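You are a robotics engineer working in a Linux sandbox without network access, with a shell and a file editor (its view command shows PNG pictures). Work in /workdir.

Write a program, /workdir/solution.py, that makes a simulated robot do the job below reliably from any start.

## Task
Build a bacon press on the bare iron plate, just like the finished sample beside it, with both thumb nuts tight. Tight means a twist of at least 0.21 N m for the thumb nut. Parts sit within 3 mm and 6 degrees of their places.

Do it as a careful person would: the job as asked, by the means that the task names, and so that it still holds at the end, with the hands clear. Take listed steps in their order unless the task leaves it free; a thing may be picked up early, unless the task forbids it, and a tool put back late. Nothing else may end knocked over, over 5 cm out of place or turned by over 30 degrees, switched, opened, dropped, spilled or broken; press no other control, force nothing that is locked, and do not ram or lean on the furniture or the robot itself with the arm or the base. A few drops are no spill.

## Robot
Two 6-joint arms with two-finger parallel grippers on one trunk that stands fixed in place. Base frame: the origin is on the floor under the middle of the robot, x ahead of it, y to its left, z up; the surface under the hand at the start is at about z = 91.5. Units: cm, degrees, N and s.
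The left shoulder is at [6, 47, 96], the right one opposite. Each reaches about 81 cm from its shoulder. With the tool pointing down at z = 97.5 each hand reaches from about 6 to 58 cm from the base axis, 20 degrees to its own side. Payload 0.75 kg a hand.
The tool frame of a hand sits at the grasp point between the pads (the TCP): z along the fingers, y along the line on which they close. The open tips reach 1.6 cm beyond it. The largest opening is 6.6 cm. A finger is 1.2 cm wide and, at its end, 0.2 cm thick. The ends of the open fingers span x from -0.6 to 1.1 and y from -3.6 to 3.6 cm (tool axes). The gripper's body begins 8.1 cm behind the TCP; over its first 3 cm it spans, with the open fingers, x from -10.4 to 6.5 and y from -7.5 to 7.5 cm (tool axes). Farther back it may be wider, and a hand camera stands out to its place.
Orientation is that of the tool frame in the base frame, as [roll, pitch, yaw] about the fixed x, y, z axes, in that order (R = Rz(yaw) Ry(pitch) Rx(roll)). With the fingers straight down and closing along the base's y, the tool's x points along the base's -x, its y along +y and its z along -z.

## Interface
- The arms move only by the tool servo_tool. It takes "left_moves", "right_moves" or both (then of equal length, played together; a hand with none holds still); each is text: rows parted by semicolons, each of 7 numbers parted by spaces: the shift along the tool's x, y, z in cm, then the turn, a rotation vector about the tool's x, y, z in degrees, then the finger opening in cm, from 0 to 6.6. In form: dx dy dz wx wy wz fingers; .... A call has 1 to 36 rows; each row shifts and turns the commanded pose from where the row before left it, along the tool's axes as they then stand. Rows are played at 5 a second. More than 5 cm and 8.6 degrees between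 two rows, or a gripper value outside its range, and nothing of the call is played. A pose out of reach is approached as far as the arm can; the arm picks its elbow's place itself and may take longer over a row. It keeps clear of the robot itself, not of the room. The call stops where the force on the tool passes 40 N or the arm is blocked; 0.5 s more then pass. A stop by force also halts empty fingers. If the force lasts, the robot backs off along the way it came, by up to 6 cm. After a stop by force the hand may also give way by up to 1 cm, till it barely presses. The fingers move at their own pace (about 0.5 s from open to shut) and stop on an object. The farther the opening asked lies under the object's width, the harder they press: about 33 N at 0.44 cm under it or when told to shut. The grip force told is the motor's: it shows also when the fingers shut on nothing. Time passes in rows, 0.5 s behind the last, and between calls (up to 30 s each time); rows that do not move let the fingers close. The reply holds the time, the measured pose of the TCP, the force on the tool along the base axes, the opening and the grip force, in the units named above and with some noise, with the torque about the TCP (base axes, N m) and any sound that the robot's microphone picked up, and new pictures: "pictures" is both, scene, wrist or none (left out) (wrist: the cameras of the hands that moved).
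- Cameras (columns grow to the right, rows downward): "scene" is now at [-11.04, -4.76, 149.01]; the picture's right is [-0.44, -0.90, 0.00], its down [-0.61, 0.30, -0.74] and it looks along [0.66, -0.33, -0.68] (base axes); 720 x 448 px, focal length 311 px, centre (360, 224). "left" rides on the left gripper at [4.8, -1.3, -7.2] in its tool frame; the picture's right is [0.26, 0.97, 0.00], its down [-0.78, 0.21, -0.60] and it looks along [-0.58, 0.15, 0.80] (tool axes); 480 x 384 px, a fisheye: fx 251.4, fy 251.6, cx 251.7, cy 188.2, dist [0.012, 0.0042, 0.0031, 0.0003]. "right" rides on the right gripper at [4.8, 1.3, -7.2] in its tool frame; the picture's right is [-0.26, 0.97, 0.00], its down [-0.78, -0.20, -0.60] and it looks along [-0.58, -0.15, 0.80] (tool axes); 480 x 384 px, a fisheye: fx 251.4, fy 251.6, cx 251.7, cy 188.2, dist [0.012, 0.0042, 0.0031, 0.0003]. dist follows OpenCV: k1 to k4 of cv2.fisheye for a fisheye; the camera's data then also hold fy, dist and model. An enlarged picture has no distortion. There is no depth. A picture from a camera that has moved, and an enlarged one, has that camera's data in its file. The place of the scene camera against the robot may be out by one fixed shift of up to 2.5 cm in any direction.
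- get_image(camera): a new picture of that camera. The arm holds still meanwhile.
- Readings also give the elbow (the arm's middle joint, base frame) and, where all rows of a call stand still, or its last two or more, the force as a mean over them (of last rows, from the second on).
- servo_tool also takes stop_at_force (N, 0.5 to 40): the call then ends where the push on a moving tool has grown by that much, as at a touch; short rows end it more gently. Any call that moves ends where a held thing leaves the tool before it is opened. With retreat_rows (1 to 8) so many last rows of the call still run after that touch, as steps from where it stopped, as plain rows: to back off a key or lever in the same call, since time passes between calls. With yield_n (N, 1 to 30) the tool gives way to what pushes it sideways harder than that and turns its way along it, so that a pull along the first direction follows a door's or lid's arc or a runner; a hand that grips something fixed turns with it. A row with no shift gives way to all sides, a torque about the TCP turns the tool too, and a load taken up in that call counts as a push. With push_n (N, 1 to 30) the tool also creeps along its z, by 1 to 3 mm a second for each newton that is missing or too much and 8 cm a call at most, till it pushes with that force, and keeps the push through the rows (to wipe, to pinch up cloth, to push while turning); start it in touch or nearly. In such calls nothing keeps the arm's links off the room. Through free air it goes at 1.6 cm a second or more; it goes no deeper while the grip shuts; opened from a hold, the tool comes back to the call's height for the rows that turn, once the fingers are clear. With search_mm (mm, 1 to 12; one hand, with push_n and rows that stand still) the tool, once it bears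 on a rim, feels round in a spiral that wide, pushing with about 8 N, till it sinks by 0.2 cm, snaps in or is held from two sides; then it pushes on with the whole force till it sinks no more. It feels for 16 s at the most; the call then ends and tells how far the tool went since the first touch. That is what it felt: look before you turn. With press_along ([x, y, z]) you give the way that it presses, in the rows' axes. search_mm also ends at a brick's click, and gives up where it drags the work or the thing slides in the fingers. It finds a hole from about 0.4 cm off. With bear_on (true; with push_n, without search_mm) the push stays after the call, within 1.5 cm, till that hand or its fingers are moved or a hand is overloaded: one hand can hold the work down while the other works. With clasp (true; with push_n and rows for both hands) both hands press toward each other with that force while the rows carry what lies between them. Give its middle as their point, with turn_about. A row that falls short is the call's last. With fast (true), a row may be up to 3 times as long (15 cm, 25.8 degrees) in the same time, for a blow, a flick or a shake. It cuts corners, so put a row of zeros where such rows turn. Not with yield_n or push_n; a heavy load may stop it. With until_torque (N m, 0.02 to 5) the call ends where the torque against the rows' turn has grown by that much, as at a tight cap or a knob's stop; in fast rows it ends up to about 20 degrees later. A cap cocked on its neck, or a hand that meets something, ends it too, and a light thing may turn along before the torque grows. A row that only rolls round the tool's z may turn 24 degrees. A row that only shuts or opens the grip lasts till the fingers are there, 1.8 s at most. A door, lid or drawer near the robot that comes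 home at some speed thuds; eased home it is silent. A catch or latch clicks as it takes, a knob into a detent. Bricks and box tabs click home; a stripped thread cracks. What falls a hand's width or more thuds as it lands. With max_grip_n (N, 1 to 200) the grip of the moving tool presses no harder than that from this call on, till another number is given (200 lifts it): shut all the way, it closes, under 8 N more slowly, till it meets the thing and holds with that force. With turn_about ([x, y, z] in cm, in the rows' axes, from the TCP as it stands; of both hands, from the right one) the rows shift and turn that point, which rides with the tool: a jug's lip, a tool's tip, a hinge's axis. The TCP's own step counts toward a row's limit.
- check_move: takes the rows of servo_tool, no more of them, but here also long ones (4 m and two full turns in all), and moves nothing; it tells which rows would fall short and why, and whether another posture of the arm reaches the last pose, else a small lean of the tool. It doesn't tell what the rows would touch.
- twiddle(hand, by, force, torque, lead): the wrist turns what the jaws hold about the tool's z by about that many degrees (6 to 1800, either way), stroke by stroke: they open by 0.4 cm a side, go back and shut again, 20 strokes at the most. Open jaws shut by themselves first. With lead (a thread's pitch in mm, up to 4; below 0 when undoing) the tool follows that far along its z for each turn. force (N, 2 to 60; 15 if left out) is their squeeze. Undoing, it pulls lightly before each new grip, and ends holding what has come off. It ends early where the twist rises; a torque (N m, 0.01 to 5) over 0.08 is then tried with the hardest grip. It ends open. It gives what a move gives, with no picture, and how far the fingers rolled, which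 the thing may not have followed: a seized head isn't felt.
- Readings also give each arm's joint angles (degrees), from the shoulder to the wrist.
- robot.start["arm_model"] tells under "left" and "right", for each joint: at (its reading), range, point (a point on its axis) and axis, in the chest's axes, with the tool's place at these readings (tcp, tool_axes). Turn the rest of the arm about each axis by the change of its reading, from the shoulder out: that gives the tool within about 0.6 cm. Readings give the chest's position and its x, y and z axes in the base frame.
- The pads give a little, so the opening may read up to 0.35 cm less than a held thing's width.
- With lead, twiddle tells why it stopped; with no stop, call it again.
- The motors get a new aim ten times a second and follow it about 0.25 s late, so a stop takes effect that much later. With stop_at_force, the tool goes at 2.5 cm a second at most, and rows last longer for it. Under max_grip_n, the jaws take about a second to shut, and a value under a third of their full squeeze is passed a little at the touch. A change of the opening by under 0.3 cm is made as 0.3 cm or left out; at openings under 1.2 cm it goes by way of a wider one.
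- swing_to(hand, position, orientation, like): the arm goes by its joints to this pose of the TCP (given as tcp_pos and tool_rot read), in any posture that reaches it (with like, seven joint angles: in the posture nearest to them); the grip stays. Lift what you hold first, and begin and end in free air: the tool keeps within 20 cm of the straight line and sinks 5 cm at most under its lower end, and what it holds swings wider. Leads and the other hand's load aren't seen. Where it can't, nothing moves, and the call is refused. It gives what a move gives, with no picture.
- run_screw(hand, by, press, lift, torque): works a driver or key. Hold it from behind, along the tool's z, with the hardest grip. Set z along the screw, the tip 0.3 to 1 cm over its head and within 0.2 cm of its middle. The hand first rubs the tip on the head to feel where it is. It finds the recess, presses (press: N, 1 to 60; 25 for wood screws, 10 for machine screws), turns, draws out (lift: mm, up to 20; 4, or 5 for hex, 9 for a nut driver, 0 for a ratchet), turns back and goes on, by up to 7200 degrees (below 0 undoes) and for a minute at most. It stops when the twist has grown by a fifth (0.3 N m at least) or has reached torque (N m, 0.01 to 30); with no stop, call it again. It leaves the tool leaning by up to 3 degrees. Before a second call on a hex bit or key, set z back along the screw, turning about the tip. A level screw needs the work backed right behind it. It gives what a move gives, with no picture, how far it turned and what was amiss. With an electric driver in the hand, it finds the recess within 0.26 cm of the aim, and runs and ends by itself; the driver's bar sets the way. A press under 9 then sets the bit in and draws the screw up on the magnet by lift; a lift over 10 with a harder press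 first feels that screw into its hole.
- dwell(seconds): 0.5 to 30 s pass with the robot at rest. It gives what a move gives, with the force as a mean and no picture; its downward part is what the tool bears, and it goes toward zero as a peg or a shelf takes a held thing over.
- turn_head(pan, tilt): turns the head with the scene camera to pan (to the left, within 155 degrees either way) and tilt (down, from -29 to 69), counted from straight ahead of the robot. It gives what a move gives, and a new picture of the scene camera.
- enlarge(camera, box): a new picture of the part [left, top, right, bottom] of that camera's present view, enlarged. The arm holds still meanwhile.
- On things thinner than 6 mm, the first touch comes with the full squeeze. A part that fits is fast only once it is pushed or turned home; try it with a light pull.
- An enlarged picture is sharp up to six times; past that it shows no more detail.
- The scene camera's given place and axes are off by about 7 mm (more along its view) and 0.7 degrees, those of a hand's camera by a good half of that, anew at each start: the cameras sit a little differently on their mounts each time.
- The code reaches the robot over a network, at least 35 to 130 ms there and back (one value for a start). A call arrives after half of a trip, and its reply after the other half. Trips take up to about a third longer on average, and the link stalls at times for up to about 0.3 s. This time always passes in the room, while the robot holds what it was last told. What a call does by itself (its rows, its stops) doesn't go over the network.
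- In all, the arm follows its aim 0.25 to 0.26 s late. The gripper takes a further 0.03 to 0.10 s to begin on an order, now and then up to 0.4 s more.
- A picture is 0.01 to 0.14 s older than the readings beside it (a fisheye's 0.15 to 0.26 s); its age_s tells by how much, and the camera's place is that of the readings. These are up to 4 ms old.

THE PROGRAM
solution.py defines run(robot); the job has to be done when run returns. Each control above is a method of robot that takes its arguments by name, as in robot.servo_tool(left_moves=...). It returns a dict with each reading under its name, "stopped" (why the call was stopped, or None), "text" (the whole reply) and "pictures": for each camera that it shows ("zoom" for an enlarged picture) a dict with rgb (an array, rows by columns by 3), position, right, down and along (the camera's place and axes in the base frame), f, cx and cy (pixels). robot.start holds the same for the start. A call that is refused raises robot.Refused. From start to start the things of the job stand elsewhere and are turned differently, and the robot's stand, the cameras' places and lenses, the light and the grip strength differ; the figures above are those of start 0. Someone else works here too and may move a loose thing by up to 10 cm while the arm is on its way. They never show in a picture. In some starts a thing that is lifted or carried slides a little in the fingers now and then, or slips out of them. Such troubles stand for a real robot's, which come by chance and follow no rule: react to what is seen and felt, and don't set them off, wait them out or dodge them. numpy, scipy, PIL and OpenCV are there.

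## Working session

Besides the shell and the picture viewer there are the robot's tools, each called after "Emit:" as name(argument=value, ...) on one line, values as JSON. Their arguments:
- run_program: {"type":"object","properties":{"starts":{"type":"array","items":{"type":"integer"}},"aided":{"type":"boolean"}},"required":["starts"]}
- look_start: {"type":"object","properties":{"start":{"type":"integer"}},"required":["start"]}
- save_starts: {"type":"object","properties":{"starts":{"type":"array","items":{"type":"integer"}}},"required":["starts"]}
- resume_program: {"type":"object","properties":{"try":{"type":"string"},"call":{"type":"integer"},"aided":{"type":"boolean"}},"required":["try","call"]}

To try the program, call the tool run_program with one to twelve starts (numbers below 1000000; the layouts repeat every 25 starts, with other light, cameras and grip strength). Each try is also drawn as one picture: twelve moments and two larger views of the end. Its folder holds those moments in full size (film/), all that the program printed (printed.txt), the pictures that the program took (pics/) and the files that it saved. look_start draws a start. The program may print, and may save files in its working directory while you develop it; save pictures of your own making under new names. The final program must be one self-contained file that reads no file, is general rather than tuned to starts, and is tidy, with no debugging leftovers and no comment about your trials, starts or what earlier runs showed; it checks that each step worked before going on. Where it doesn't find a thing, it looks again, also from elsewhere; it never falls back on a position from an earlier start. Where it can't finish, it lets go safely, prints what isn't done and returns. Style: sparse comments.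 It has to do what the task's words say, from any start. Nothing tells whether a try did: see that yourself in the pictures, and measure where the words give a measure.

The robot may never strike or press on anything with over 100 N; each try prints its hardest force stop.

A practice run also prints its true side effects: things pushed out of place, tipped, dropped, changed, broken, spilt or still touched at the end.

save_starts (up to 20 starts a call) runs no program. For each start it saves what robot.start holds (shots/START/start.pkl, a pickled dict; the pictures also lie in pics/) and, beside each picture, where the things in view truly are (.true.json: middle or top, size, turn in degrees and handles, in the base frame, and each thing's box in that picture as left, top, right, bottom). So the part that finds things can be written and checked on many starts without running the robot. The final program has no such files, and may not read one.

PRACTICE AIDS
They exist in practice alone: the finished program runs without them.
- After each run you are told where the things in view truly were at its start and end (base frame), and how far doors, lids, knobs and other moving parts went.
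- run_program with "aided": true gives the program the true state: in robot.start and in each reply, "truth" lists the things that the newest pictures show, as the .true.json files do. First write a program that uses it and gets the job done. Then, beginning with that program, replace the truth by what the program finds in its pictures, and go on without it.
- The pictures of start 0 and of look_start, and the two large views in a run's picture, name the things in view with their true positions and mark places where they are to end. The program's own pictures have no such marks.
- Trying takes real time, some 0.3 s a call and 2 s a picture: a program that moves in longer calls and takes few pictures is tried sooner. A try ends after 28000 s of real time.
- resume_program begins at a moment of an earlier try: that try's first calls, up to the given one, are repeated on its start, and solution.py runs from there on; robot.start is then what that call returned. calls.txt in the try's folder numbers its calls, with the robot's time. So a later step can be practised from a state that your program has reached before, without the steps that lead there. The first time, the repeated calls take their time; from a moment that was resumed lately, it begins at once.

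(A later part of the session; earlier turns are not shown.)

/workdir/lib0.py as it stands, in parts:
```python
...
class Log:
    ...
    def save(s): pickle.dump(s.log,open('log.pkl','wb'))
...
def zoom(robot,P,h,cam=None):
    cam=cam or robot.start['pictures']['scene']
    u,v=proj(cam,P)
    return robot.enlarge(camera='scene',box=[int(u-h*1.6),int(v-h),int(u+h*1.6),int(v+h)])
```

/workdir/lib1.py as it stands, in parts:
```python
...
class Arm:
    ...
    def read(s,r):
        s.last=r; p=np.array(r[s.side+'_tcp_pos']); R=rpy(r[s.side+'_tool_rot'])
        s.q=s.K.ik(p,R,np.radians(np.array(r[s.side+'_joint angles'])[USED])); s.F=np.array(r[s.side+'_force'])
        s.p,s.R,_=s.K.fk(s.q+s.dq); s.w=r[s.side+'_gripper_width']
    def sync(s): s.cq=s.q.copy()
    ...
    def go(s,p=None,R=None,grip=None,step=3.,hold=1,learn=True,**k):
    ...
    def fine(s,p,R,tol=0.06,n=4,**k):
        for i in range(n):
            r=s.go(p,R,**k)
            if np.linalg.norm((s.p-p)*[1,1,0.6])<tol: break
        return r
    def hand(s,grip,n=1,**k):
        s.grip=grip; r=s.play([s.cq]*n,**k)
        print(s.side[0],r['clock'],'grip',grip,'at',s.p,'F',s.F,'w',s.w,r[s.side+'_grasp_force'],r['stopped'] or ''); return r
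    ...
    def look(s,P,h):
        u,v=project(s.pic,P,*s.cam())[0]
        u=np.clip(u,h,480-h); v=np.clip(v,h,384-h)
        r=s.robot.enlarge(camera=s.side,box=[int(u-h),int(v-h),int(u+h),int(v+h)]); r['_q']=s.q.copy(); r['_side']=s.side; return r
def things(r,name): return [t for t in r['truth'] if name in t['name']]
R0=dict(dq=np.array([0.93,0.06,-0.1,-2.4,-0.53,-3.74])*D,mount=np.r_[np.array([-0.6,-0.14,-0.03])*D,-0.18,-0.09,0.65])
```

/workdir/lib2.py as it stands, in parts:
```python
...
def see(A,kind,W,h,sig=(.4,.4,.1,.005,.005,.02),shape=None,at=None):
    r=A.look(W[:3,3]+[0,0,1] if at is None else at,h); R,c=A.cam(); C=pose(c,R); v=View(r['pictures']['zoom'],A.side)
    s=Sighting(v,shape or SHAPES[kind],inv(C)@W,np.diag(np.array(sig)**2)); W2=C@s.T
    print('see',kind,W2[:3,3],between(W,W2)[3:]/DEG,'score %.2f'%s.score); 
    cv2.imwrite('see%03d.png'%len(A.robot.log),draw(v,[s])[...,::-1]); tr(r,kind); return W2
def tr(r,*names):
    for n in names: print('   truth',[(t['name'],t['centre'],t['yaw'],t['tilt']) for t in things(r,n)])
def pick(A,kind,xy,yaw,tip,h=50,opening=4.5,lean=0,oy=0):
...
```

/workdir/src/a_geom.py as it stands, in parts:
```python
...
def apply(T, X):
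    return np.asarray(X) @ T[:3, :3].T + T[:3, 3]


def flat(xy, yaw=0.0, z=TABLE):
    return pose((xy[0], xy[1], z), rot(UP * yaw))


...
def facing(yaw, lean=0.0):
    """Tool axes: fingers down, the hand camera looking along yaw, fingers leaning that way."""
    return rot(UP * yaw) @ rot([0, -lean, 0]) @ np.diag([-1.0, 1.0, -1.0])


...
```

```bash
cd /workdir && cat kin.py lib0.py lib1.py lib2.py dev.py mt.py tab.py; cat solution.py
```

```text
import numpy as np
from scipy.spatial.transform import Rotation as Rot
def rot(v): return Rot.from_rotvec(v).as_matrix()
def rpy(a): return Rot.from_euler('xyz',a,degrees=True).as_matrix()
def logr(R): return Rot.from_matrix(R).as_rotvec()
USED=[0,1,3,4,5,6]
class Kin:
    def __init__(s,m,chest):
        s.q0=np.radians(np.array(m['at'])[USED]); s.pt=np.array(m['point'])[USED]+chest
        s.ax=np.array(m['axis'])[USED]; s.ax/=np.linalg.norm(s.ax,axis=1)[:,None]
        s.p=np.array(m['tcp'])+chest; s.R=Rot.from_matrix(np.array(m['tool_axes']).T).as_matrix()
    def fk(s,q):
        R=np.eye(3); t=np.zeros(3); A=[];P=[]
        for i in range(6):
            a=R@s.ax[i]; p=R@s.pt[i]+t; A.append(a);P.append(p)
            Q=rot(a*(q[i]-s.q0[i])); R=Q@R; t=Q@(t-p)+p
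        p=R@s.p+t; A=np.array(A)
        return p,R@s.R,np.vstack([np.cross(A,p-np.array(P)).T,A.T])
    def ik(s,p,R,q):
        q=q.copy()
        for i in range(30):
            pp,RR,J=s.fk(q); e=np.r_[p-pp,logr(R@RR.T)]
            if np.abs(e).max()<1e-7: break
            q+=np.linalg.solve(J,e)
        return q
import numpy as np, pickle, time
from kin import *
np.set_printoptions(precision=2,suppress=True,linewidth=200)
def down(yaw,tilt=0):
    # yaw: azimuth of -x of the tool; tilt: fingers lean toward that azimuth
    return rot([0,0,np.radians(yaw)])@rot([0,-np.radians(tilt),0])@np.diag([-1.,1,-1])
class Log:
    def __init__(s,robot): s.r=robot; s.start=robot.start; s.log=[('start',{},robot.start)]; s.Refused=robot.Refused
    def __getattr__(s,n):
        def f(**k):
            t=time.time(); r=getattr(s.r,n)(**k); r['_t']=time.time()-t; s.log.append((n,k,r)); return r
        return f
    def save(s): pickle.dump(s.log,open('log.pkl','wb'))
class Arm:
    def __init__(s,robot,side):
        s.robot=robot; s.side=side
        st=pickle.load(open('/workdir/shots/0/start.pkl','rb')) if 'arm_model' not in robot.start else robot.start
        s.K=Kin(st['arm_model'][side],np.array(st['chest position'])); s.read(robot.start)
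        s.cp,s.cR=s.p.copy(),s.R.copy(); s.grip=robot.start[side+'_gripper_width']
    def read(s,r):
        s.last=r; s.p=np.array(r[s.side+'_tcp_pos']); s.R=rpy(r[s.side+'_tool_rot'])
        s.q=s.K.ik(s.p,s.R,np.radians(np.array(r[s.side+'_joint angles'])[USED])); s.F=np.array(r[s.side+'_force'])
    def go(s,p=None,R=None,grip=None,step=3.,hold=1,**k):
        p=s.cp if p is None else np.array(p,float); R=s.cR if R is None else R
        if grip is not None: s.grip=grip
        w=logr(s.cR.T@R); n=int(max(1,np.ceil(np.linalg.norm(p-s.cp)/step),np.ceil(np.degrees(np.linalg.norm(w))/8)))
        rows=[]; d=(p-s.cp)/n
        for i in range(n):
            rows.append(np.r_[s.cR.T@d,np.degrees(w/n),s.grip]); s.cR=s.cR@rot(w/n); s.cp=s.cp+d
        rows+=[np.r_[np.zeros(6),s.grip]]*hold
        r=s.robot.servo_tool(**{s.side+'_moves':';'.join(' '.join('%.4f'%v for v in x) for x in rows)},**k)
        s.read(r)
        print(s.side[0],r['clock'],'cmd',s.cp,'err',s.p-s.cp,np.degrees(logr(s.R@s.cR.T)),'F',s.F,'w',r[s.side+'_gripper_width'],r[s.side+'_grasp_force'],r['stopped'] or '')
        return r
def proj(p, P):
    d=np.array(P)-p['position']
    return np.array([p['cx']+p['f']*d@p['right']/(d@p['along']), p['cy']+p['f']*d@p['down']/(d@p['along'])])
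def zoom(robot,P,h,cam=None):
    cam=cam or robot.start['pictures']['scene']
    u,v=proj(cam,P)
    return robot.enlarge(camera='scene',box=[int(u-h*1.6),int(v-h),int(u+h*1.6),int(v+h)])
import numpy as np, pickle, time
from kin import *
from lib0 import Log, down, proj, zoom
np.set_printoptions(precision=2,suppress=True,linewidth=200)
D=np.pi/180
def project(p,X,R=None,c=None):
    R=np.c_[p['right'],p['down'],p['along']] if R is None else R; c=p['position'] if c is None else c
    d=(np.atleast_2d(X)-c)@R
    if 'dist' not in p: return np.c_[p['cx']+p['f']*d[:,0]/d[:,2],p['cy']+p['f']*d[:,1]/d[:,2]]
    r=np.hypot(d[:,0],d[:,1]); th=np.arctan2(r,d[:,2]); k=p['dist']
    td=th*(1+k[0]*th**2+k[1]*th**4+k[2]*th**6+k[3]*th**8)
    return np.c_[p['cx']+p['f']*td*d[:,0]/r,p['cy']+p['fy']*td*d[:,1]/r]
S0=pickle.load(open('/workdir/shots/0/start.pkl','rb'))
class Arm:
    def __init__(s,robot,side,dq=np.zeros(6),mount=np.zeros(6)):
        s.robot=robot; s.side=side; s.dq=np.array(dq); s.mount=np.array(mount)
        s.K=Kin(S0['arm_model'][side],np.array(S0['chest position']))
        pic=S0['pictures'][side]; R=rpy(S0[side+'_tool_rot']); s.pic=pic
        s.cR0=R.T@np.c_[pic['right'],pic['down'],pic['along']]; s.cp0=np.array([4.82,1.29*(1 if side=='right' else -1),-7.29])
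        s.read(robot.start); s.grip=robot.start[side+'_gripper_width']
        s.cq=s.q.copy(); s.mid=np.array([0,-.65,0,0,0,0])*D; s.half=np.array([.13,1.0,.5,.15,.25,.2])*D
    def read(s,r):
        s.last=r; p=np.array(r[s.side+'_tcp_pos']); R=rpy(r[s.side+'_tool_rot'])
        s.q=s.K.ik(p,R,np.radians(np.array(r[s.side+'_joint angles'])[USED])); s.F=np.array(r[s.side+'_force'])
        s.p,s.R,_=s.K.fk(s.q+s.dq); s.w=r[s.side+'_gripper_width']
    def sync(s): s.cq=s.q.copy()
    def play(s,Q,grips=None,**k):
        p,R,_=s.K.fk(s.cq); rows=[]
        for i,q in enumerate(Q):
            p2,R2,_=s.K.fk(q); d=R.T@(p2-p); w=logr(R.T@R2)/D
            rows.append(np.r_[d,w,s.grip if grips is None else grips[i]]); p,R=p2,R2
        s.cq=Q[-1].copy()
        r=s.robot.servo_tool(**{s.side+'_moves':';'.join(' '.join('%.4f'%v for v in x) for x in rows)},**k)
        s.read(r); return r
    def go(s,p=None,R=None,grip=None,step=3.,hold=1,learn=True,**k):
        p=s.p if p is None else np.array(p,float); R=s.R if R is None else R
        if grip is not None: s.grip=grip
        w=logr(s.R.T@R); n=int(max(1,np.ceil(np.linalg.norm(p-s.p)/step),np.ceil(np.linalg.norm(w)/D/6.5)))
        q=s.q.copy(); q0=q.copy(); Q=[]; stuck=q.copy(); sg=np.clip((s.cq-s.q-s.mid)/s.half,-1,1); run=np.zeros(6)
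        for i in range(1,n+1):
            q=s.K.ik(s.p+(p-s.p)*i/n,s.R@rot(w*i/n),q+s.dq)-s.dq
            d=q-stuck; mv=np.abs(d)>np.array([.03,.04,.05,.1,.1,.15])*D
            run=np.where(mv,np.where(np.sign(d)==np.sign(run),run,0)+d,run)
            sg=np.where(mv,np.sign(d),np.where(run==0,sg*0.6,sg)); stuck=np.where(mv,q,stuck)
            Q.append(q+s.mid+sg*s.half)
        r=s.play(Q+[Q[-1]]*hold,**k)
        if r['stopped']: s.sync()
        elif learn:
            e=q-s.q; s.mid=s.mid+np.where(np.abs(run)>0.3*D,0.6*e,np.where(run!=0,0.4*e,0))
        print(s.side[0],r['clock'],'to',p,'err',s.p-p,logr(s.R@R.T)/D,'qe',(s.q-q)/D,'sg',sg,'F',s.F,'w',s.w,r[s.side+'_grasp_force'],r['stopped'] or '','%.1f'%r['_t'])
        return r
    def fine(s,p,R,tol=0.06,n=4,**k):
        for i in range(n):
            r=s.go(p,R,**k)
            if np.linalg.norm((s.p-p)*[1,1,0.6])<tol: break
        return r
    def hand(s,grip,n=1,**k):
        s.grip=grip; r=s.play([s.cq]*n,**k)
        print(s.side[0],r['clock'],'grip',grip,'at',s.p,'F',s.F,'w',s.w,r[s.side+'_grasp_force'],r['stopped'] or ''); return r
    def cam(s):
        return s.R@rot(s.mount[:3])@s.cR0, s.p+s.R@(s.cp0+s.mount[3:])
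    def look(s,P,h):
        u,v=project(s.pic,P,*s.cam())[0]
        u=np.clip(u,h,480-h); v=np.clip(v,h,384-h)
        r=s.robot.enlarge(camera=s.side,box=[int(u-h),int(v-h),int(u+h),int(v+h)]); r['_q']=s.q.copy(); r['_side']=s.side; return r
def things(r,name): return [t for t in r['truth'] if name in t['name']]
R0=dict(dq=np.array([0.93,0.06,-0.1,-2.4,-0.53,-3.74])*D,mount=np.r_[np.array([-0.6,-0.14,-0.03])*D,-0.18,-0.09,0.65])
from dev import *
from lib1 import Arm as Arm1, Log, R0, zoom, things, S0, down
np.set_printoptions(precision=2,suppress=True,linewidth=220)
def see(A,kind,W,h,sig=(.4,.4,.1,.005,.005,.02),shape=None,at=None):
    r=A.look(W[:3,3]+[0,0,1] if at is None else at,h); R,c=A.cam(); C=pose(c,R); v=View(r['pictures']['zoom'],A.side)
    s=Sighting(v,shape or SHAPES[kind],inv(C)@W,np.diag(np.array(sig)**2)); W2=C@s.T
    print('see',kind,W2[:3,3],between(W,W2)[3:]/DEG,'score %.2f'%s.score); 
    cv2.imwrite('see%03d.png'%len(A.robot.log),draw(v,[s])[...,::-1]); tr(r,kind); return W2
def tr(r,*names):
    for n in names: print('   truth',[(t['name'],t['centre'],t['yaw'],t['tilt']) for t in things(r,n)])
def pick(A,kind,xy,yaw,tip,h=50,opening=4.5,lean=0,oy=0):
    R=facing(yaw,lean); W=flat(xy,oy); off=lambda W,z:W[:3,3]+[0,0,z]-R@[0.25,0,1.6]
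    A.go(np.r_[A.p[:2],max(A.p[2],106)]); A.go(np.r_[off(W,0)[:2],106],R,grip=opening); A.go(off(W,SHAPES[kind].height+1.5),R)
    W=see(A,kind,W,h); W=flat(W[:3,3],yaw_of(W))
    if not SHAPES[kind].round: R=facing(yaw+wrap(yaw_of(W)-yaw,np.pi),lean)
    A.go(off(W,tip+.3),R,step=1.5); A.fine(off(W,tip),R,tol=0.12,n=2); G=inv(pose(A.p,A.R))@W; A.hand(0); 
    G[1,3]=0
    A.go(A.p+[0,0,3]); W=see(A,kind,pose(A.p,A.R)@G,h,sig=(.15,.15,.15,.02,.02,.02))
    G2=inv(pose(A.p,A.R))@W; print('in hand',G[:3,3],G2[:3,3],between(G,G2)[3:]/DEG)
    return G2
import pickle,glob,sys,time
def build():
    return ''.join(open(f).read() for f in sorted(glob.glob('/workdir/src/*.py')))
exec(compile(build(),'built','exec'))
np.set_printoptions(precision=3,suppress=True,linewidth=220)
def draw(view,sightings,scale=1):
    im=cv2.resize(view.rgb,None,fx=scale,fy=scale,interpolation=cv2.INTER_CUBIC)
    for s in sightings:
        if hasattr(s,'points'):
            for u,w in zip(*s.points): cv2.circle(im,tuple(np.round((u+.5)*scale*8-4).astype(int)),7,(0,255,0) if w>0.25 else (255,0,0),-1,cv2.LINE_AA,3)
    return im
def sheet(ims,cols,name='/workdir/pics/m.png'):
    h=max(i.shape[0] for i in ims); w=max(i.shape[1] for i in ims)
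    ims=[cv2.copyMakeBorder(i,0,h-i.shape[0],0,w-i.shape[1],0) for i in ims]
    while len(ims)%cols: ims.append(np.zeros((h,w,3),np.uint8))
    cv2.imwrite(name,np.vstack([np.hstack(ims[i:i+cols]) for i in range(0,len(ims),cols)])[...,::-1])
import sys,cv2,numpy as np,glob
# usage: mt.py out cols scale files...
out,cols,sc=sys.argv[1],int(sys.argv[2]),float(sys.argv[3]); ims=[]
for f in sys.argv[4:]:
    im=cv2.imread(f); im=cv2.resize(im,None,fx=sc,fy=sc,interpolation=cv2.INTER_AREA if sc<1 else cv2.INTER_CUBIC)
    cv2.putText(im,f.split('/')[-1][:-4],(3,13),0,0.45,(0,0,255),1); ims.append(im)
h=max(i.shape[0] for i in ims); w=max(i.shape[1] for i in ims)
ims=[cv2.copyMakeBorder(i,0,h-i.shape[0],0,w-i.shape[1],0) for i in ims]
while len(ims)%cols: ims.append(np.zeros((h,w,3),np.uint8))
cv2.imwrite(out,np.vstack([np.hstack(ims[i:i+cols]) for i in range(0,len(ims),cols)]))
import json,pickle
for s in range(25):
    t=json.load(open(f'shots/{s}/pics/000_scene.true.json'))['things']
    st=pickle.load(open(f'shots/{s}/start.pkl','rb'))
    print(s, st['right_tcp_pos'], st['left_tcp_pos'], st['head pan, tilt'], st['pictures']['scene']['f'], st['pictures']['right']['f'], len(t))
    print('   ', ' | '.join(f"{x['name'].split()[-1]} {x['centre'][0]},{x['centre'][1]} {x['yaw']:.0f}"+(f" T{x['tilt']}" if x['tilt'] else '') for x in t))
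import collections
c=collections.Counter()
for s in range(25):
    for x in json.load(open(f'shots/{s}/pics/000_scene.true.json'))['things']:
        c[(x['name'],tuple(x['size']),tuple(x['foot_top_z']))]+=1
for k,v in sorted(c.items()): print(k,v)
import sys; sys.path.insert(0,'/workdir')
from lib2 import *
def run(robot):
    robot=Log(robot); A=Arm1(robot,'right',**R0)
    try:
        G=pick(A,'nut',(33.85,-24.9),35*DEG,0.35)
        P=flat((43.75,-14.9),-96*DEG); R=facing(35*DEG)
        def over(G,x,z,d=(0,0,0)):
            return apply(P,[x,0,z])+d-R@G[:3,3]
        A.go(np.r_[A.p[:2],106]); A.go(over(G,4.75,12.5),R); P=see(A,'plate',P,130,at=apply(P,[2,0,3])); A.look(apply(P,[4.75,0,12]),55); zoom(robot,apply(P,[4.75,0,12]),35)
        A.fine(over(G,4.75,11.2),R); zoom(robot,apply(P,[4.75,0,12]),35)
        for z in (10.9,10.6,10.3,10.0): A.go(over(G,4.75,z),R,learn=False)
        tr(zoom(robot,apply(P,[4.75,0,12]),35),'nut','plate')
        r=robot.twiddle(hand='right',by=720,lead=1.0); print(r['text'],r['_t']); A.read(r); A.sync()
        tr(zoom(robot,apply(P,[4.75,0,12]),35),'nut','plate'); A.look(apply(P,[4.75,0,12]),55)
        r=robot.twiddle(hand='right',by=720,lead=1.0,torque=0.3); print(r['text'],r['_t']); A.read(r); A.sync()
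        tr(zoom(robot,apply(P,[4.75,0,12]),35),'nut','plate')
        A.grip=4.5; A.go(A.p+[0,0,4])
        G=pick(A,'spacer',(39.65,-27.7),35*DEG,1.9)
        A.go(np.r_[A.p[:2],108]); A.go(over(G,-4.75,12.5),R); P=see(A,'plate',P,130,at=apply(P,[-2,0,3])); A.look(apply(P,[-4.75,0,13]),55); zoom(robot,apply(P,[-4.75,0,12]),35)
        d=np.array([0.15,-0.13,0]); A.fine(over(G,-4.75,11.2,d),R); zoom(robot,apply(P,[-4.75,0,12]),35)
        for z in (10.9,10.6,10.3,10.0,9.7,9.2): A.go(over(G,-4.75,z,d),R,learn=False)
        tr(zoom(robot,apply(P,[-4.75,0,12]),35),'spacer','plate')
        for z in (8,6,4): A.go(over(G,-4.75,z),R,step=0.7,stop_at_force=25)
        A.hand(4); tr(zoom(robot,apply(P,[-4.75,0,6]),35),'spacer','plate'); A.go(A.p+[0,0,9])
    finally: robot.save()
```

```bash
cd /workdir && python3 tab.py; ls runs/008_start0 runs/008_start0/* | head -60; cat runs/008_start0/printed.txt | head -60
```

```text
0 [27.19, -31.82, 119.79] [30.1, 46.98, 119.43] [-26.2, 42.6] 311.0 251.4 10
    plate 43.5,-14.9 -96 | weight 44.0,5.0 -83 | shield 34.7,2.7 -102 | grip 47.5,-32.3 -88 | spacer 40.0,-38.7 83 | ferrule 51.5,-44.5 -129 | spacer 39.4,-27.7 -180 | ferrule 59.8,-34.3 13 | nut 33.8,-9.4 -110 | nut 33.6,-24.9 -91
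1 [27.97, -21.75, 117.5] [30.06, 46.99, 117.03] [-26.5, 46.1] 270.7 251.4 10
    plate 45.6,-12.1 -94 | weight 44.0,8.4 -96 | shield 34.2,10.4 -78 | grip 44.7,-29.9 -112 | spacer 45.9,-41.1 27 | ferrule 38.7,-45.6 34 | spacer 33.3,-22.2 -97 | ferrule 59.3,-20.7 -179 | nut 34.1,-1.1 125 | nut 34.5,-11.1 -50
2 [26.71, -11.32, 117.4] [27.08, 10.58, 117.38] [4.8, 41.4] 302.4 251.4 11
    plate 54.6,-0.7 -172 | weight 50.8,20.3 -81 | shield 42.8,18.0 91 | grip 59.1,-19.4 -96 | spacer 41.4,3.2 -69 | ferrule 51.7,-18.1 85 | spacer 46.4,-17.6 158 | ferrule 55.9,-34.3 111 | nut 38.8,-1.1 -1 | nut 40.8,-10.5 26 | press 61.5,17.5 -90
3 [26.69, -11.48, 117.44] [30.05, 46.96, 117.41] [1.1, 41.3] 364.9 251.4 10
    plate 50.0,-4.9 -180 | weight 44.4,9.6 -105 | shield 33.5,15.4 -84 | grip 48.2,-21.6 -67 | spacer 37.0,-14.2 173 | ferrule 46.1,-34.6 71 | spacer 61.1,-20.2 -150 | ferrule 33.1,-18.7 -130 | nut 37.0,3.7 -92 | nut 36.5,-1.7 -119
4 [28.66, -20.84, 117.43] [30.05, 46.98, 117.1] [-17.5, 53.1] 366.0 251.4 10
    plate 45.4,-8.0 -89 | weight 42.0,13.3 -94 | shield 34.2,11.0 -83 | grip 48.1,-29.7 -86 | spacer 58.7,-13.2 5 | ferrule 34.5,-13.7 39 | spacer 39.5,-38.9 27 | ferrule 41.9,-33.0 -61 | nut 31.4,-4.7 120 | nut 36.1,-22.0 -81
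5 [25.76, -13.34, 117.44] [30.08, 47.03, 117.25] [-11.4, 55.3] 315.1 251.4 10
    plate 44.2,-2.7 -84 | weight 44.6,19.3 78 | shield 35.4,18.7 -106 | grip 43.0,-21.7 -97 | spacer 49.3,-32.8 38 | ferrule 60.9,-3.0 -157 | spacer 33.2,-14.1 -34 | ferrule 43.1,-33.0 27 | nut 35.3,3.2 174 | nut 30.0,-1.1 -101
6 [30.22, -18.56, 117.46] [30.04, 46.99, 117.09] [-15.4, 45.1] 370.0 251.4 10
    plate 45.1,-8.3 -89 | weight 46.0,10.8 90 | shield 37.5,13.7 -114 | grip 48.9,-28.4 -76 | spacer 37.2,-31.1 -109 | ferrule 36.0,-25.7 144 | spacer 58.9,-11.5 175 | ferrule 55.8,-24.2 -39 | nut 34.1,-5.9 -125 | nut 35.9,-20.8 137
7 [26.08, -12.78, 117.47] [26.07, 12.73, 117.45] [2.2, 42.3] 314.4 251.4 11
    plate 52.5,2.3 -154 | weight 43.5,19.5 -76 | shield 32.9,27.1 79 | grip 46.4,-17.0 -125 | spacer 45.4,-26.8 40 | ferrule 35.1,2.7 -128 | spacer 31.9,-11.2 15 | ferrule 35.9,-30.2 147 | nut 29.7,17.0 -5 | nut 38.7,-4.2 32 | press 56.5,22.5 -90
8 [29.72, -19.25, 117.48] [30.05, 46.99, 117.02] [3.4, 43.0] 372.5 251.4 10
    plate 48.6,-10.6 88 | weight 47.8,8.5 -80 | shield 40.0,10.5 -88 | grip 58.0,-28.0 -92 | spacer 48.2,-36.9 -77 | ferrule 45.8,-30.7 -125 | spacer 59.2,-13.4 85 | ferrule 38.6,-17.5 -98 | nut 38.6,-9.8 -34 | nut 47.0,-23.3 95
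9 [29.85, -19.06, 117.51] [30.09, 47.0, 117.16] [-19.2, 35.7] 339.0 251.4 10
    plate 49.6,-7.1 -91 | weight 51.8,15.7 -89 | shield 41.0,14.4 -96 | grip 50.8,-25.7 -108 | spacer 59.5,-12.8 -165 | ferrule 41.9,-40.3 -54 | spacer 49.7,-35.9 -157 | ferrule 41.7,-30.0 -112 | nut 38.5,1.6 111 | nut 38.9,-21.9 -35
10 [29.59, -19.46, 117.46] [30.08, 47.02, 117.0] [-13.1, 55.2] 318.6 251.4 11
    plate 43.2,-11.1 -89 | weight 44.2,8.4 -116 | shield 34.1,9.6 -101 | grip 53.1,-21.4 -108 | spacer 34.4,-42.4 144 | ferrule 37.4,-26.5 -107 | spacer 58.2,-10.0 -113 | ferrule 44.8,-44.8 119 | nut 35.0,-3.5 -101 | nut 35.2,-8.5 -178 | press 56.5,7.5 -90
11 [28.41, -21.21, 117.5] [30.02, 46.98, 117.12] [-18.5, 40.4] 270.0 251.4 10
    plate 41.6,-10.9 -91 | weight 43.7,10.1 -88 | shield 35.4,11.0 -99 | grip 51.3,-32.8 -102 | spacer 59.2,-12.5 151 | ferrule 57.6,-34.7 -104 | spacer 56.5,-43.5 -123 | ferrule 39.2,-42.7 -169 | nut 32.3,-10.6 -55 | nut 39.5,-24.5 -68
12 [30.64, -17.81, 117.41] [27.38, 9.63, 117.38] [9.8, 54.0] 284.7 251.4 11
    plate 47.7,2.8 -79 | weight 45.8,23.2 -87 | shield 34.3,23.0 -88 | grip 40.4,-18.4 -121 | spacer 36.6,-28.0 -55 | ferrule 33.9,0.5 -79 | spacer 44.1,-29.7 117 | ferrule 48.7,-20.0 58 | nut 39.8,15.9 88 | nut 34.7,-6.0 -134 | press 56.5,22.5 -90
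13 [27.23, -31.74, 117.58] [30.05, 46.99, 117.08] [-19.8, 41.7] 323.7 251.4 10
    plate 52.2,-14.0 -2 | weight 46.3,5.0 -102 | shield 35.8,2.2 -107 | grip 47.2,-33.2 -76 | spacer 33.3,-41.8 -22 | ferrule 45.4,-22.5 -130 | spacer 54.3,-27.1 156 | ferrule 34.5,-32.0 -8 | nut 39.5,-14.3 -62 | nut 40.3,-24.3 172
14 [26.64, -11.56, 117.42] [30.09, 47.0, 117.1] [0.4, 48.0] 294.4 251.4 11
    plate 45.1,-7.0 -90 | weight 42.6,12.9 -84 | shield 33.5,16.0 -86 | grip 49.3,-24.4 -74 | spacer 38.9,-18.9 -168 | ferrule 33.7,-27.8 61 | spacer 32.7,4.5 -82 | ferrule 59.9,-19.0 -173 | nut 36.5,-6.4 -102 | nut 33.4,-15.4 -95 | press 56.5,12.5 -90
15 [30.28, -33.25, 117.54] [30.06, 47.03, 117.24] [-4.6, 52.1] 280.7 251.4 10
    plate 46.4,-12.1 -90 | weight 44.9,7.7 -92 | shield 35.5,9.2 105 | grip 59.3,-23.0 -74 | spacer 42.4,-37.7 -109 | ferrule 55.4,-7.5 61 | spacer 48.9,-41.4 -26 | ferrule 34.4,-25.0 -135 | nut 35.0,-2.3 -139 | nut 36.7,-10.7 -43
16 [30.07, -47.01, 115.86] [25.92, 12.95, 117.47] [-7.3, 47.6] 331.3 251.4 11
    plate 57.3,4.3 -176 | weight 48.3,26.1 130 | shield 37.9,27.9 86 | grip 41.5,-17.7 -118 | spacer 40.9,7.9 176 | ferrule 53.9,-5.1 7 | spacer 62.3,-17.8 -4 | ferrule 40.8,15.4 76 | nut 46.6,15.1 114 | nut 36.1,-2.3 -125 | press 61.5,22.5 -90
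17 [30.06, -46.97, 115.8] [30.18, 18.53, 117.45] [12.4, 47.5] 291.5 251.4 11
    plate 45.0,4.0 -90 | weight 44.3,25.3 -93 | shield 36.4,22.8 -92 | grip 53.1,-13.5 -60 | spacer 52.9,7.4 -145 | ferrule 39.3,-22.2 -25 | spacer 38.9,-8.0 -44 | ferrule 44.5,-17.6 -117 | nut 29.6,15.5 119 | nut 34.2,5.0 32 | press 56.5,22.5 -90
18 [28.5, -21.1, 117.47] [30.06, 47.04, 117.35] [-20.6, 42.7] 275.8 251.4 10
    plate 52.1,-8.5 -89 | weight 50.9,17.2 77 | shield 41.0,15.2 -101 | grip 62.2,-23.3 -77 | spacer 46.7,-23.2 83 | ferrule 44.8,-37.6 -161 | spacer 39.0,-36.0 155 | ferrule 38.2,-18.5 -90 | nut 38.4,-12.6 161 | nut 38.6,-22.9 77
19 [30.68, -17.77, 117.48] [30.09, 47.0, 117.36] [-7.0, 43.3] 320.4 251.4 10
    plate 57.0,-5.3 6 | weight 49.9,18.8 -101 | shield 39.3,16.3 63 | grip 56.7,-22.6 -97 | spacer 38.8,-20.3 154 | ferrule 44.5,-21.3 -106 | spacer 39.5,-11.7 -164 | ferrule 38.2,-29.4 -130 | nut 41.0,5.2 63 | nut 39.6,-2.1 165
20 [30.96, -28.23, 120.05] [30.11, 47.03, 119.75] [-20.5, 45.4] 350.6 251.4 10
    plate 51.1,-11.8 95 | weight 44.1,9.7 112 | shield 34.2,5.1 -100 | grip 61.1,-23.1 -98 | spacer 36.4,-33.8 59 | ferrule 49.1,-40.6 -131 | spacer 44.4,-44.2 -129 | ferrule 32.4,-11.0 -87 | nut 35.9,-15.7 -82 | nut 38.4,-5.1 -8
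21 [30.86, -28.31, 117.53] [30.07, 47.01, 117.18] [-7.6, 54.5] 302.9 251.4 10
    plate 46.9,-16.9 -81 | weight 46.0,5.5 -98 | shield 35.8,4.8 -98 | grip 50.3,-35.6 -118 | spacer 36.4,-19.3 161 | ferrule 39.5,-35.4 -44 | spacer 58.4,-22.7 -47 | ferrule 37.9,-30.7 -95 | nut 35.0,-12.3 -169 | nut 35.6,-25.4 -145
22 [28.38, -21.23, 117.48] [30.05, 47.05, 117.12] [-12.2, 54.6] 305.3 251.4 10
    plate 44.4,-6.2 -82 | weight 56.3,-15.9 77 | shield 38.6,12.6 151 | grip 48.6,-26.0 -87 | spacer 55.7,-27.0 -47 | ferrule 40.7,-22.0 86 | spacer 43.2,-29.5 -144 | ferrule 44.7,-41.9 -19 | nut 34.7,1.0 -63 | nut 34.5,-21.9 -160
23 [30.52, -18.05, 117.49] [26.64, 11.64, 117.42] [-13.2, 50.5] 337.2 251.4 11
    plate 52.0,-7.1 -2 | weight 44.6,15.4 -65 | shield 35.5,19.7 -86 | grip 43.0,-24.6 -94 | spacer 53.8,-17.6 43 | ferrule 32.8,-22.4 -67 | spacer 39.4,-14.8 98 | ferrule 38.0,-34.8 28 | nut 41.1,4.7 51 | nut 38.1,-4.2 71 | press 56.5,17.5 -90
24 [28.33, -21.2, 117.52] [30.06, 47.04, 117.03] [-4.2, 45.5] 333.5 251.4 10
    plate 46.5,-7.2 -91 | weight 42.8,12.4 92 | shield 34.7,11.4 -100 | grip 58.1,-25.0 -100 | spacer 60.9,-11.4 135 | ferrule 45.2,-38.8 -178 | spacer 37.8,-29.6 -26 | ferrule 52.5,-19.8 -81 | nut 35.7,-5.0 76 | nut 40.1,-21.5 -171
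('bacon press plate', (17.0, 9.5, 10.9), (91.5, 102.4)) 25
('brass ferrule', (2.2, 2.0, 1.6), (91.5, 93.1)) 50
('copper heat shield', (13.5, 3.6, 1.0), (91.5, 92.5)) 25
('finished sample press', (17.0, 9.5, 11.2), (91.5, 102.7)) 8
('press weight', (13.5, 5.2, 1.2), (91.5, 92.7)) 25
('steel spacer', (1.9, 1.9, 3.4), (91.5, 94.9)) 50
('thumb nut', (2.8, 2.8, 1.5), (91.5, 93.0)) 50
('walnut grip', (13.5, 2.8, 2.0), (91.5, 93.5)) 25
runs/008_start0/calls.txt
runs/008_start0/film.png
runs/008_start0/log.pkl
runs/008_start0/printed.txt
runs/008_start0/see005.png
runs/008_start0/see010.png
runs/008_start0/see013.png
runs/008_start0/see035.png
runs/008_start0/see040.png
runs/008_start0/see043.png
runs/008_start0/solution.py

runs/008_start0:
calls.txt
film
film.png
log.pkl
pics
printed.txt
see005.png
see010.png
see013.png
see035.png
see040.png
see043.png
solution.py

runs/008_start0/film:
00_0s.png
01_5s.png
02_5s.png
03_11s.png
04_17s.png
05_17s.png
06_23s.png
07_23s.png
08_29s.png
09_35s.png
10_35s.png
11_40s.png

runs/008_start0/pics:
000_left.json
000_left.png
000_right.json
000_right.png
000_scene.json
000_scene.png
005_zoom.json
005_zoom.png
010_zoom.json
010_zoom.png
014_zoom.json
014_zoom.png
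015_zoom.json
015_zoom.png
016_zoom.json
016_zoom.png
022_zoom.json
022_zoom.png
r 1.5 to [ 27.56 -31.95 119.82] err [-0.01  0.02 -0.01] [-0.1 -0.   0.1] qe [ 0.11  0.03 -0.01 -0.09  0.04 -0.03] sg [0.   0.39 0.   0.   0.   0.  ] F [2.7 3.  5.4] w 6.6 0.0  2.1
r 3.5 to [ 34.05 -24.76 106.  ] err [ 0.1  -0.08  0.03] [-0.08  0.12 -0.06] qe [-0.2   0.15 -0.23  0.01  0.22 -0.14] sg [ 1.  1.  1.  1. -1. -1.] F [0.7 0.5 6.2] w 4.51 0.1  2.3
r 5.1 to [ 34.05 -24.76  96.1 ] err [-0.13  0.14  0.12] [ 0.11 -0.14  0.11] qe [ 0.31 -0.21  0.03 -0.    0.01  0.2 ] sg [ 1.    1.    1.    0.13 -1.   -0.09] F [1.4 1.2 5.7] w 4.51 0.1  2.9
see nut [ 33.85 -24.9   91.5 ] [0. 0. 0.] score 0.00
   truth [('walnut grip', [47.5, -32.3, 92.5], -88.0, 0), ('thumb nut', [33.8, -9.4, 92.2], -110.0, 0), ('thumb nut', [33.1, -33.7, 92.2], -106.0, 0)]
r 6.5 to [ 34.06 -24.76  93.75] err [-0.05 -0.03  0.03] [-0.04  0.03  0.28] qe [ 0.02 -0.09  0.04 -0.01  0.1  -0.26] sg [-1.    1.    1.    0.05 -1.   -1.  ] F [0.9 1.3 6. ] w 4.51 0.2  2.1
r 7.5 to [ 34.06 -24.76  93.45] err [ 0.02  0.   -0.03] [-0.22  0.15 -0.  ] qe [ 0.03  0.21 -0.21 -0.08  0.26  0.06] sg [-0.6   1.    1.    0.09 -1.    1.  ] F [0.1 0.7 5. ] w 4.51 0.0  1.4
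r 8.4 grip 0 at [ 34.1  -24.83  93.3 ] F [1.8 2.7 4.5] w 0.0 25.4 
r 9.4 to [ 34.1  -24.83  96.3 ] err [ 0.05  0.05 -0.02] [ 0.26 -0.21 -0.21] qe [-0.04 -0.06  0.12  0.08 -0.38  0.14] sg [ 0.35 -1.   -1.   -0.02  1.    0.58] F [-0.3  0.3 -7.7] w 0.0 25.9  1.7
see nut [ 34.2  -24.71  94.48] [-0.54  1.    0.06] score 0.02
   truth [('walnut grip', [47.5, -32.3, 92.5], -88.0, 0), ('thumb nut', [33.8, -9.4, 92.2], -110.0, 0), ('thumb nut', [33.1, -33.7, 92.2], -106.0, 0)]
in hand [0.26 0.   1.93] [-0.07  0.03  1.8 ] [-0.54  1.    0.06]
r 11.2 to [ 34.16 -24.78 106.  ] err [-0.08 -0.23  0.11] [ 0.03 -0.1  -0.15] qe [-0.18 -0.46  0.34 -0.04  0.02 -0.03] sg [ 0.08 -1.   -1.   -0.07  1.   -0.02] F [ 0.2  1.  -8.1] w 0.0 25.2  2.1
r 12.8 to [ 43.22 -19.69 105.8 ] err [ 0.03  0.08 -0.24] [-0.21  0.12 -0.37] qe [ 0.1   0.28  0.03 -0.09 -0.08  0.46] sg [-1.    1.   -1.    0.02  1.   -1.  ] F [-15.1  -9.9  -8.3] w 0.0 25.4  3.2
see plate [ 43.84 -14.83  91.59] [0.06 0.05 0.13] score 0.58
   truth [('bacon press plate', [43.5, -14.9, 96.9], -96.0, 0)]
r 14.2 to [ 43.3  -19.63 104.59] err [ 0.1   0.02 -0.02] [-0.29  0.22  0.2 ] qe [-0.    0.5  -0.73 -0.1   0.58 -0.21] sg [-1.   -1.    1.    0.38 -1.   -1.  ] F [14.7 10.6  6.1] w 0.0 25.6  1.3
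r 15.2 to [ 43.3  -19.63 104.59] err [ 0.09  0.05 -0.28] [-0.11  0.32 -0.08] qe [-0.06  0.46 -0.16  0.1   0.03  0.03] sg [-0.6 -1.   1.   1.  -1.   1. ] F [17.2 12.9  6. ] w 0.0 26.1  1.6
r 16.1 to [ 43.3  -19.63 104.59] err [-0.06  0.01 -0.14] [ 0.05  0.06 -0.06] qe [ 0.03 -0.12  0.46  0.07 -0.32  0.1 ] sg [ 1.   -1.    1.    0.36 -0.6   0.55] F [14.8  8.8  3.6] w 0.0 26.2  1.2
r 17.1 to [ 43.3  -19.63 104.59] err [0.03 0.06 0.2 ] [ 0.21 -0.2  -0.08] qe [ 0.02 -0.05 -0.3   0.05  0.07  0.11] sg [ 0.53  1.   -1.   -0.08  1.    0.04] F [-15.5 -10.1  -8.9] w 0.0 25.9  1.4
r 18.2 to [ 43.3  -19.63 104.29] err [-0.01  0.02 -0.17] [ 0.01 -0.08 -0.03] qe [ 0.05 -0.09  0.46 -0.04 -0.45  0.08] sg [ 0.21  0.6   1.   -0.25 -1.   -0.3 ] F [6.5 4.7 6.5] w 0.0 26.1  1.9
r 19.2 to [ 43.3  -19.63 103.99] err [0.03 0.01 0.05] [ 0.01 -0.08 -0.03] qe [ 0.01  0.01 -0.12 -0.04  0.03  0.03] sg [-1.    0.41  1.    0.   -1.   -0.41] F [10.1  8.7 13.4] w 0.0 26.2  1.2
r 20.1 to [ 43.3  -19.63 103.69] err [ 0.01 -0.    0.36] [ 0.25 -0.28  0.09] qe [-0.02 -0.24 -0.32  0.03  0.19 -0.11] sg [-0.6  -1.    1.    0.15 -1.   -0.34] F [12.4 10.4  7.1] w 0.0 25.3  2.2
r 21.1 to [ 43.3  -19.63 103.39] err [ 0.02 -0.    0.65] [ 0.46 -0.63  0.01] qe [-0.01 -0.5  -0.47 -0.    0.19 -0.03] sg [-0.27  1.    1.   -0.04 -1.    0.12] F [ 5.   3.  19.4] w 0.0 25.9  2.2
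   truth [('walnut grip', [47.5, -32.3, 92.5], -88.0, 0), ('thumb nut', [33.8, -9.4, 92.2], -110.0, 0), ('thumb nut', [33.1, -33.7, 92.2], -106.0, 0)]
   truth [('bacon press plate', [43.5, -14.9, 96.9], -96.0, 0)]
clock: 23.3
left_tcp_pos: [30.08, 46.96, 119.43]
left_tool_rot: [179.7, -0.5, 179.9]
left_force: [0.2, -0.5, 0.5]
left_mean force: [0.09, 0.18, 0.18]
left_ft_torque: [-0.01, -0.05, -0.04]
left_gripper_width: 6.6
left_grasp_force: 0.0
left_joint angles: [0.3, -16.5, 0.0, 81.0, -0.3, 116.1, 0.1]
left_elbow: [3.19, 47.01, 126.5]
right_tcp_pos: [43.07, -19.7, 104.06]
right_tool_rot: [177.6, -0.5, -149.6]
right_force: [-13.5, -8.6, -3.5]
right_mean force: [-9.92, -6.02, -0.1]
right_ft_torque: [0.14, -0.3, -0.01]
right_gripper_width: 0.0
right_grasp_force: 26.1
right_joint angles: [35.3, 20.8, 0.0, 65.3, 2.5, 94.3, 5.0]
right_elbow: [19.17, -37.6, 121.9]
chest position: [-0.02, -0.01, 95.99]
chest axes: [[1.0, 0.0, 0.0001], [0.0, 1.0, -0.0001], [-0.0001, 0.0001, 1.0]]
head pan, tilt: [-26.2, 42.6]
fingers rolled: 0.0
strokes: 0
stopped: the jaws are shut, and hold nothing 4.209243297576904
   truth [('walnut grip', [47.5, -32.3, 92.5], -88.0, 0), ('thumb nut', [33.8, -9.4, 92.2], -110.0, 0), ('thumb nut', [33.1, -33.7, 92.2], -106.0, 0)]
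   truth [('bacon press plate', [43.5, -14.9, 96.9], -96.0, 0)]
clock: 25.5
left_tcp_pos: [30.08, 46.96, 119.43]
left_tool_rot: [179.7, -0.5, 179.9]
left_force: [0.4, 0.6, 0.8]
left_mean force: [0.21, 0.2, -0.02]
left_ft_torque: [-0.02, -0.03, -0.01]
left_gripper_width: 6.6
```

View /workdir/start0/pics/000_scene.png

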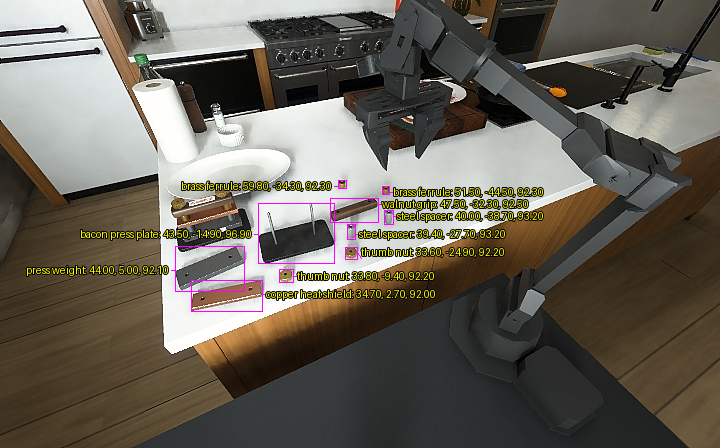

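```bash
cd /workdir && cat > solution.py <<'EOF'
import sys; sys.path.insert(0,'/workdir')
from lib2 import *
def run(robot):
    robot=Log(robot); A=Arm1(robot,'right',**R0)
    try:
        P=flat((43.75,-14.9),-96*DEG); R=facing(35*DEG)
        def over(G,x,z,d=(0,0,0)):
            return apply(P,[x,0,z])+d-R@G[:3,3]
        def where(kind,xy):
            r=zoom(robot,np.r_[xy,92],70); t=min(things(r,kind),key=lambda t:np.hypot(*(np.array(t['centre'][:2])-xy))); return np.array(t['centre'][:2])+[.25,0]
        A.go([36,-26,108],R)
        G=pick(A,'spacer',where('spacer',(39.65,-27.7)),35*DEG,1.9)
        A.go(np.r_[A.p[:2],108]); A.go(over(G,4.75,12.5),R); P=see(A,'plate',P,130,at=apply(P,[2,0,3])); A.look(apply(P,[4.75,0,13]),55); zoom(robot,apply(P,[4.75,0,12]),35)
        d=np.array([0.15,-0.13,0]); A.fine(over(G,4.75,11.3,d),R); zoom(robot,apply(P,[4.75,0,12]),35)
        for z in (10.9,10.6,10.3,10.0,9.7,9.2): A.go(over(G,4.75,z,d),R,learn=False)
        tr(zoom(robot,apply(P,[4.75,0,12]),35),'spacer','plate')
        for z in (8,6,4,2): A.go(over(G,4.75,z),R,step=0.7,stop_at_force=25)
        A.hand(4); tr(zoom(robot,apply(P,[4.75,0,6]),35),'spacer','plate'); A.go(np.r_[A.p[:2],106])
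        A.go([34,-26,106],R)
        G=pick(A,'nut',where('nut',(33.85,-24.9)),35*DEG,0.35)
        A.go(np.r_[A.p[:2],106]); A.go(over(G,4.75,12.5),R); P=see(A,'plate',P,130,at=apply(P,[2,0,3])); A.look(apply(P,[4.75,0,12]),55); zoom(robot,apply(P,[4.75,0,12]),35)
        A.fine(over(G,4.75,11.3),R); zoom(robot,apply(P,[4.75,0,12]),35)
        for z in (10.9,10.6,10.3): A.go(over(G,4.75,z),R,learn=False)
        tr(zoom(robot,apply(P,[4.75,0,12]),35),'nut','plate')
        r=robot.twiddle(hand='right',by=720,lead=1.0); print(r['text'],r['_t']); A.read(r); A.sync(); print(A.p)
        tr(zoom(robot,apply(P,[4.75,0,12]),35),'nut','plate'); A.look(apply(P,[4.75,0,12]),55)
        r=robot.twiddle(hand='right',by=720,lead=1.0,torque=0.3); print(r['text'],r['_t']); A.read(r); A.sync(); print(A.p)
        tr(zoom(robot,apply(P,[4.75,0,12]),35),'nut','plate')
        A.grip=4.5; A.go(A.p+[0,0,2])
        g=apply(P,[4.75,0,7.5]); A.go(g-R@[.25,0,1.2],R); A.hand(0)
        A.go(A.p+[-3,-6,0],R,step=1.0); tr(zoom(robot,apply(P,[4.75,0,6]),60),'plate','grip')
        A.hand(4.5); A.go(np.r_[A.p[:2],107])
    finally: robot.save()
EOF
```

```text
(no output)
```

Emit:
run_program(starts=[0], aided=true)

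```text
start 0: the program ran to its end; ended at 130 s after 71 calls; force stops 0; side effects: none; picture: runs/009_start0/film.png
truly, at the start (base frame, cm): bacon press plate middle [43.5, -14.9, 96.9], turned -96.0 degrees; press weight middle [44.0, 5.0, 92.1], turned -83.0 degrees; copper heat shield middle [34.7, 2.7, 92.0], turned -102.0 degrees; walnut grip middle [47.5, -32.3, 92.5], turned -88.0 degrees; steel spacer middle [40.0, -38.7, 93.2], turned 83.0 degrees; brass ferrule middle [51.5, -44.5, 92.3], turned -129.0 degrees; steel spacer middle [39.4, -27.7, 93.2], turned -180.0 degrees; brass ferrule middle [59.8, -34.3, 92.3], turned 13.0 degrees; thumb nut middle [33.8, -9.4, 92.2], turned -110.0 degrees; thumb nut middle [33.6, -24.9, 92.2], turned -91.0 degrees
truly, at the end (base frame, cm): bacon press plate middle [40.8, -20.8, 96.9], turned -96.0 degrees; press weight middle [44.0, 5.0, 92.1], turned -83.0 degrees; copper heat shield middle [34.7, 2.7, 92.0], turned -102.0 degrees; walnut grip middle [47.6, -32.7, 92.5], turned -89.0 degrees; steel spacer middle [40.0, -38.7, 93.2], turned 83.0 degrees; brass ferrule middle [51.5, -44.5, 92.3], turned -129.0 degrees; steel spacer middle [40.3, -25.4, 94.4], turned 180.0 degrees; brass ferrule middle [59.8, -34.3, 92.3], turned 13.0 degrees; thumb nut middle [33.8, -9.4, 92.2], turned -110.0 degrees; thumb nut middle [40.3, -25.5, 102.4], turned 118.0 degrees; finished sample press middle [56.5, 2.5, 97.1], turned -90.0 degrees; serving platter middle [78.0, -6.0, 92.9], turned -90.0 degrees
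.0, 0.0, 0.0001], [0.0, 1.0, 0.0], [-0.0001, 0.0, 1.0]]
head pan, tilt: [-26.2, 42.6]
fingers rolled: 153.0
strokes: 5
stopped: the arm has no room for the strokes 62.86975145339966
[ 43.38 -19.73 101.84]
   truth [('walnut grip', [47.5, -32.3, 92.5], -88.0, 0), ('thumb nut', [33.8, -9.4, 92.2], -110.0, 0), ('thumb nut', [43.2, -19.6, 102.4], 119.0, 0)]
   truth [('bacon press plate', [43.6, -14.9, 96.9], -95.0, 0)]
clock: 116.4
left_tcp_pos: [30.07, 46.96, 119.43]
left_tool_rot: [179.7, -0.5, 180.0]
left_force: [0.5, 0.0, 0.1]
left_ft_torque: [-0.01, 0.0, -0.04]
left_gripper_width: 6.6
left_grasp_force: 0.0
left_joint angles: [0.4, -16.5, 0.0, 81.0, -0.3, 116.1, 0.2]
left_elbow: [3.19, 47.01, 126.5]
right_tcp_pos: [43.19, -19.97, 101.5]
right_tool_rot: [-175.7, -0.1, 38.7]
right_force: [0.4, 4.2, 2.9]
right_ft_torque: [-0.12, 0.08, 0.0]
right_gripper_width: 2.27
right_grasp_force: 12.5
right_joint angles: [34.2, 20.3, 0.0, 70.9, 4.3, 89.0, 175.3]
right_elbow: [19.3, -38.0, 122.1]
chest position: [-0.02, 0.0, 95.99]
chest axes: [[1.0, 0.0, 0.0001], [0.0, 1.0, -0.0001], [-0.0001, 0.0001, 1.0]]
head pan, tilt: [-26.2, 42.6]
fingers rolled: 3.0
strokes: 3
stopped: the arm has no room for the strokes 54.14664268493652
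[ 43.41 -19.92 101.46]
   truth [('walnut grip', [47.5, -32.3, 92.5], -88.0, 0), ('thumb nut', [33.8, -9.4, 92.2], -110.0, 0), ('thumb nut', [43.3, -19.7, 102.4], 117.0, 0)]
   truth [('bacon press plate', [43.7, -15.0, 96.9], -95.0, 0)]
r 117.4 to [ 43.41 -19.92 103.46] err [ 0.19 -0.37 -0.3 ] [-0.14  0.02 -0.44] qe [-0.47 -0.09  0.7  -0.11 -0.52 -0.05] sg [-0.45  1.   -1.   -0.14  1.   -0.56] F [-7.4 -4.2 -7.5] w 4.55 0.0  2.3
r 123.6 to [ 43.52 -19.41 100.29] err [ 0.12 -0.32  0.57] [ 0.07 -1.14 -0.83] qe [-0.14 -0.98  0.43 -0.62 -0.4   0.71] sg [ 1. -1.  1. -1. -1. -1.] F [15.8 10.7  3.4] w 4.55 0.1  8.3
r 125.0 grip 0 at [ 43.63 -19.77 100.92] F [ 5.8  4.6 -0.3] w 2.02 32.7 
r 127.2 to [ 40.63 -25.77 100.92] err [-0.06  0.22 -0.04] [ 0.33 -0.29 -0.54] qe [ 0.24 -0.16  0.29  0.13 -0.55  0.76] sg [-1. -1.  1.  1. -1. -1.] F [16.5 12.5 -0.5] w 2.0 32.8  5.3
   truth [('bacon press plate', [40.8, -20.8, 96.9], -96.0, 0)]
   truth [('walnut grip', [47.6, -32.7, 92.5], -89.0, 0)]
r 128.3 grip 4.5 at [ 40.62 -25.8  101.39] F [11.2  7.5  2.1] w 4.51 0.1 
r 129.5 to [ 40.62 -25.8  107.  ] err [ 0.   -0.    0.42] [ 0.2  -0.35 -0.26] qe [ 0.   -0.22 -0.51 -0.02  0.33  0.26] sg [ 0.36  1.   -1.    0.03  1.   -0.2 ] F [-10.1  -5.   -8.6] w 4.51 0.0  1.6
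```

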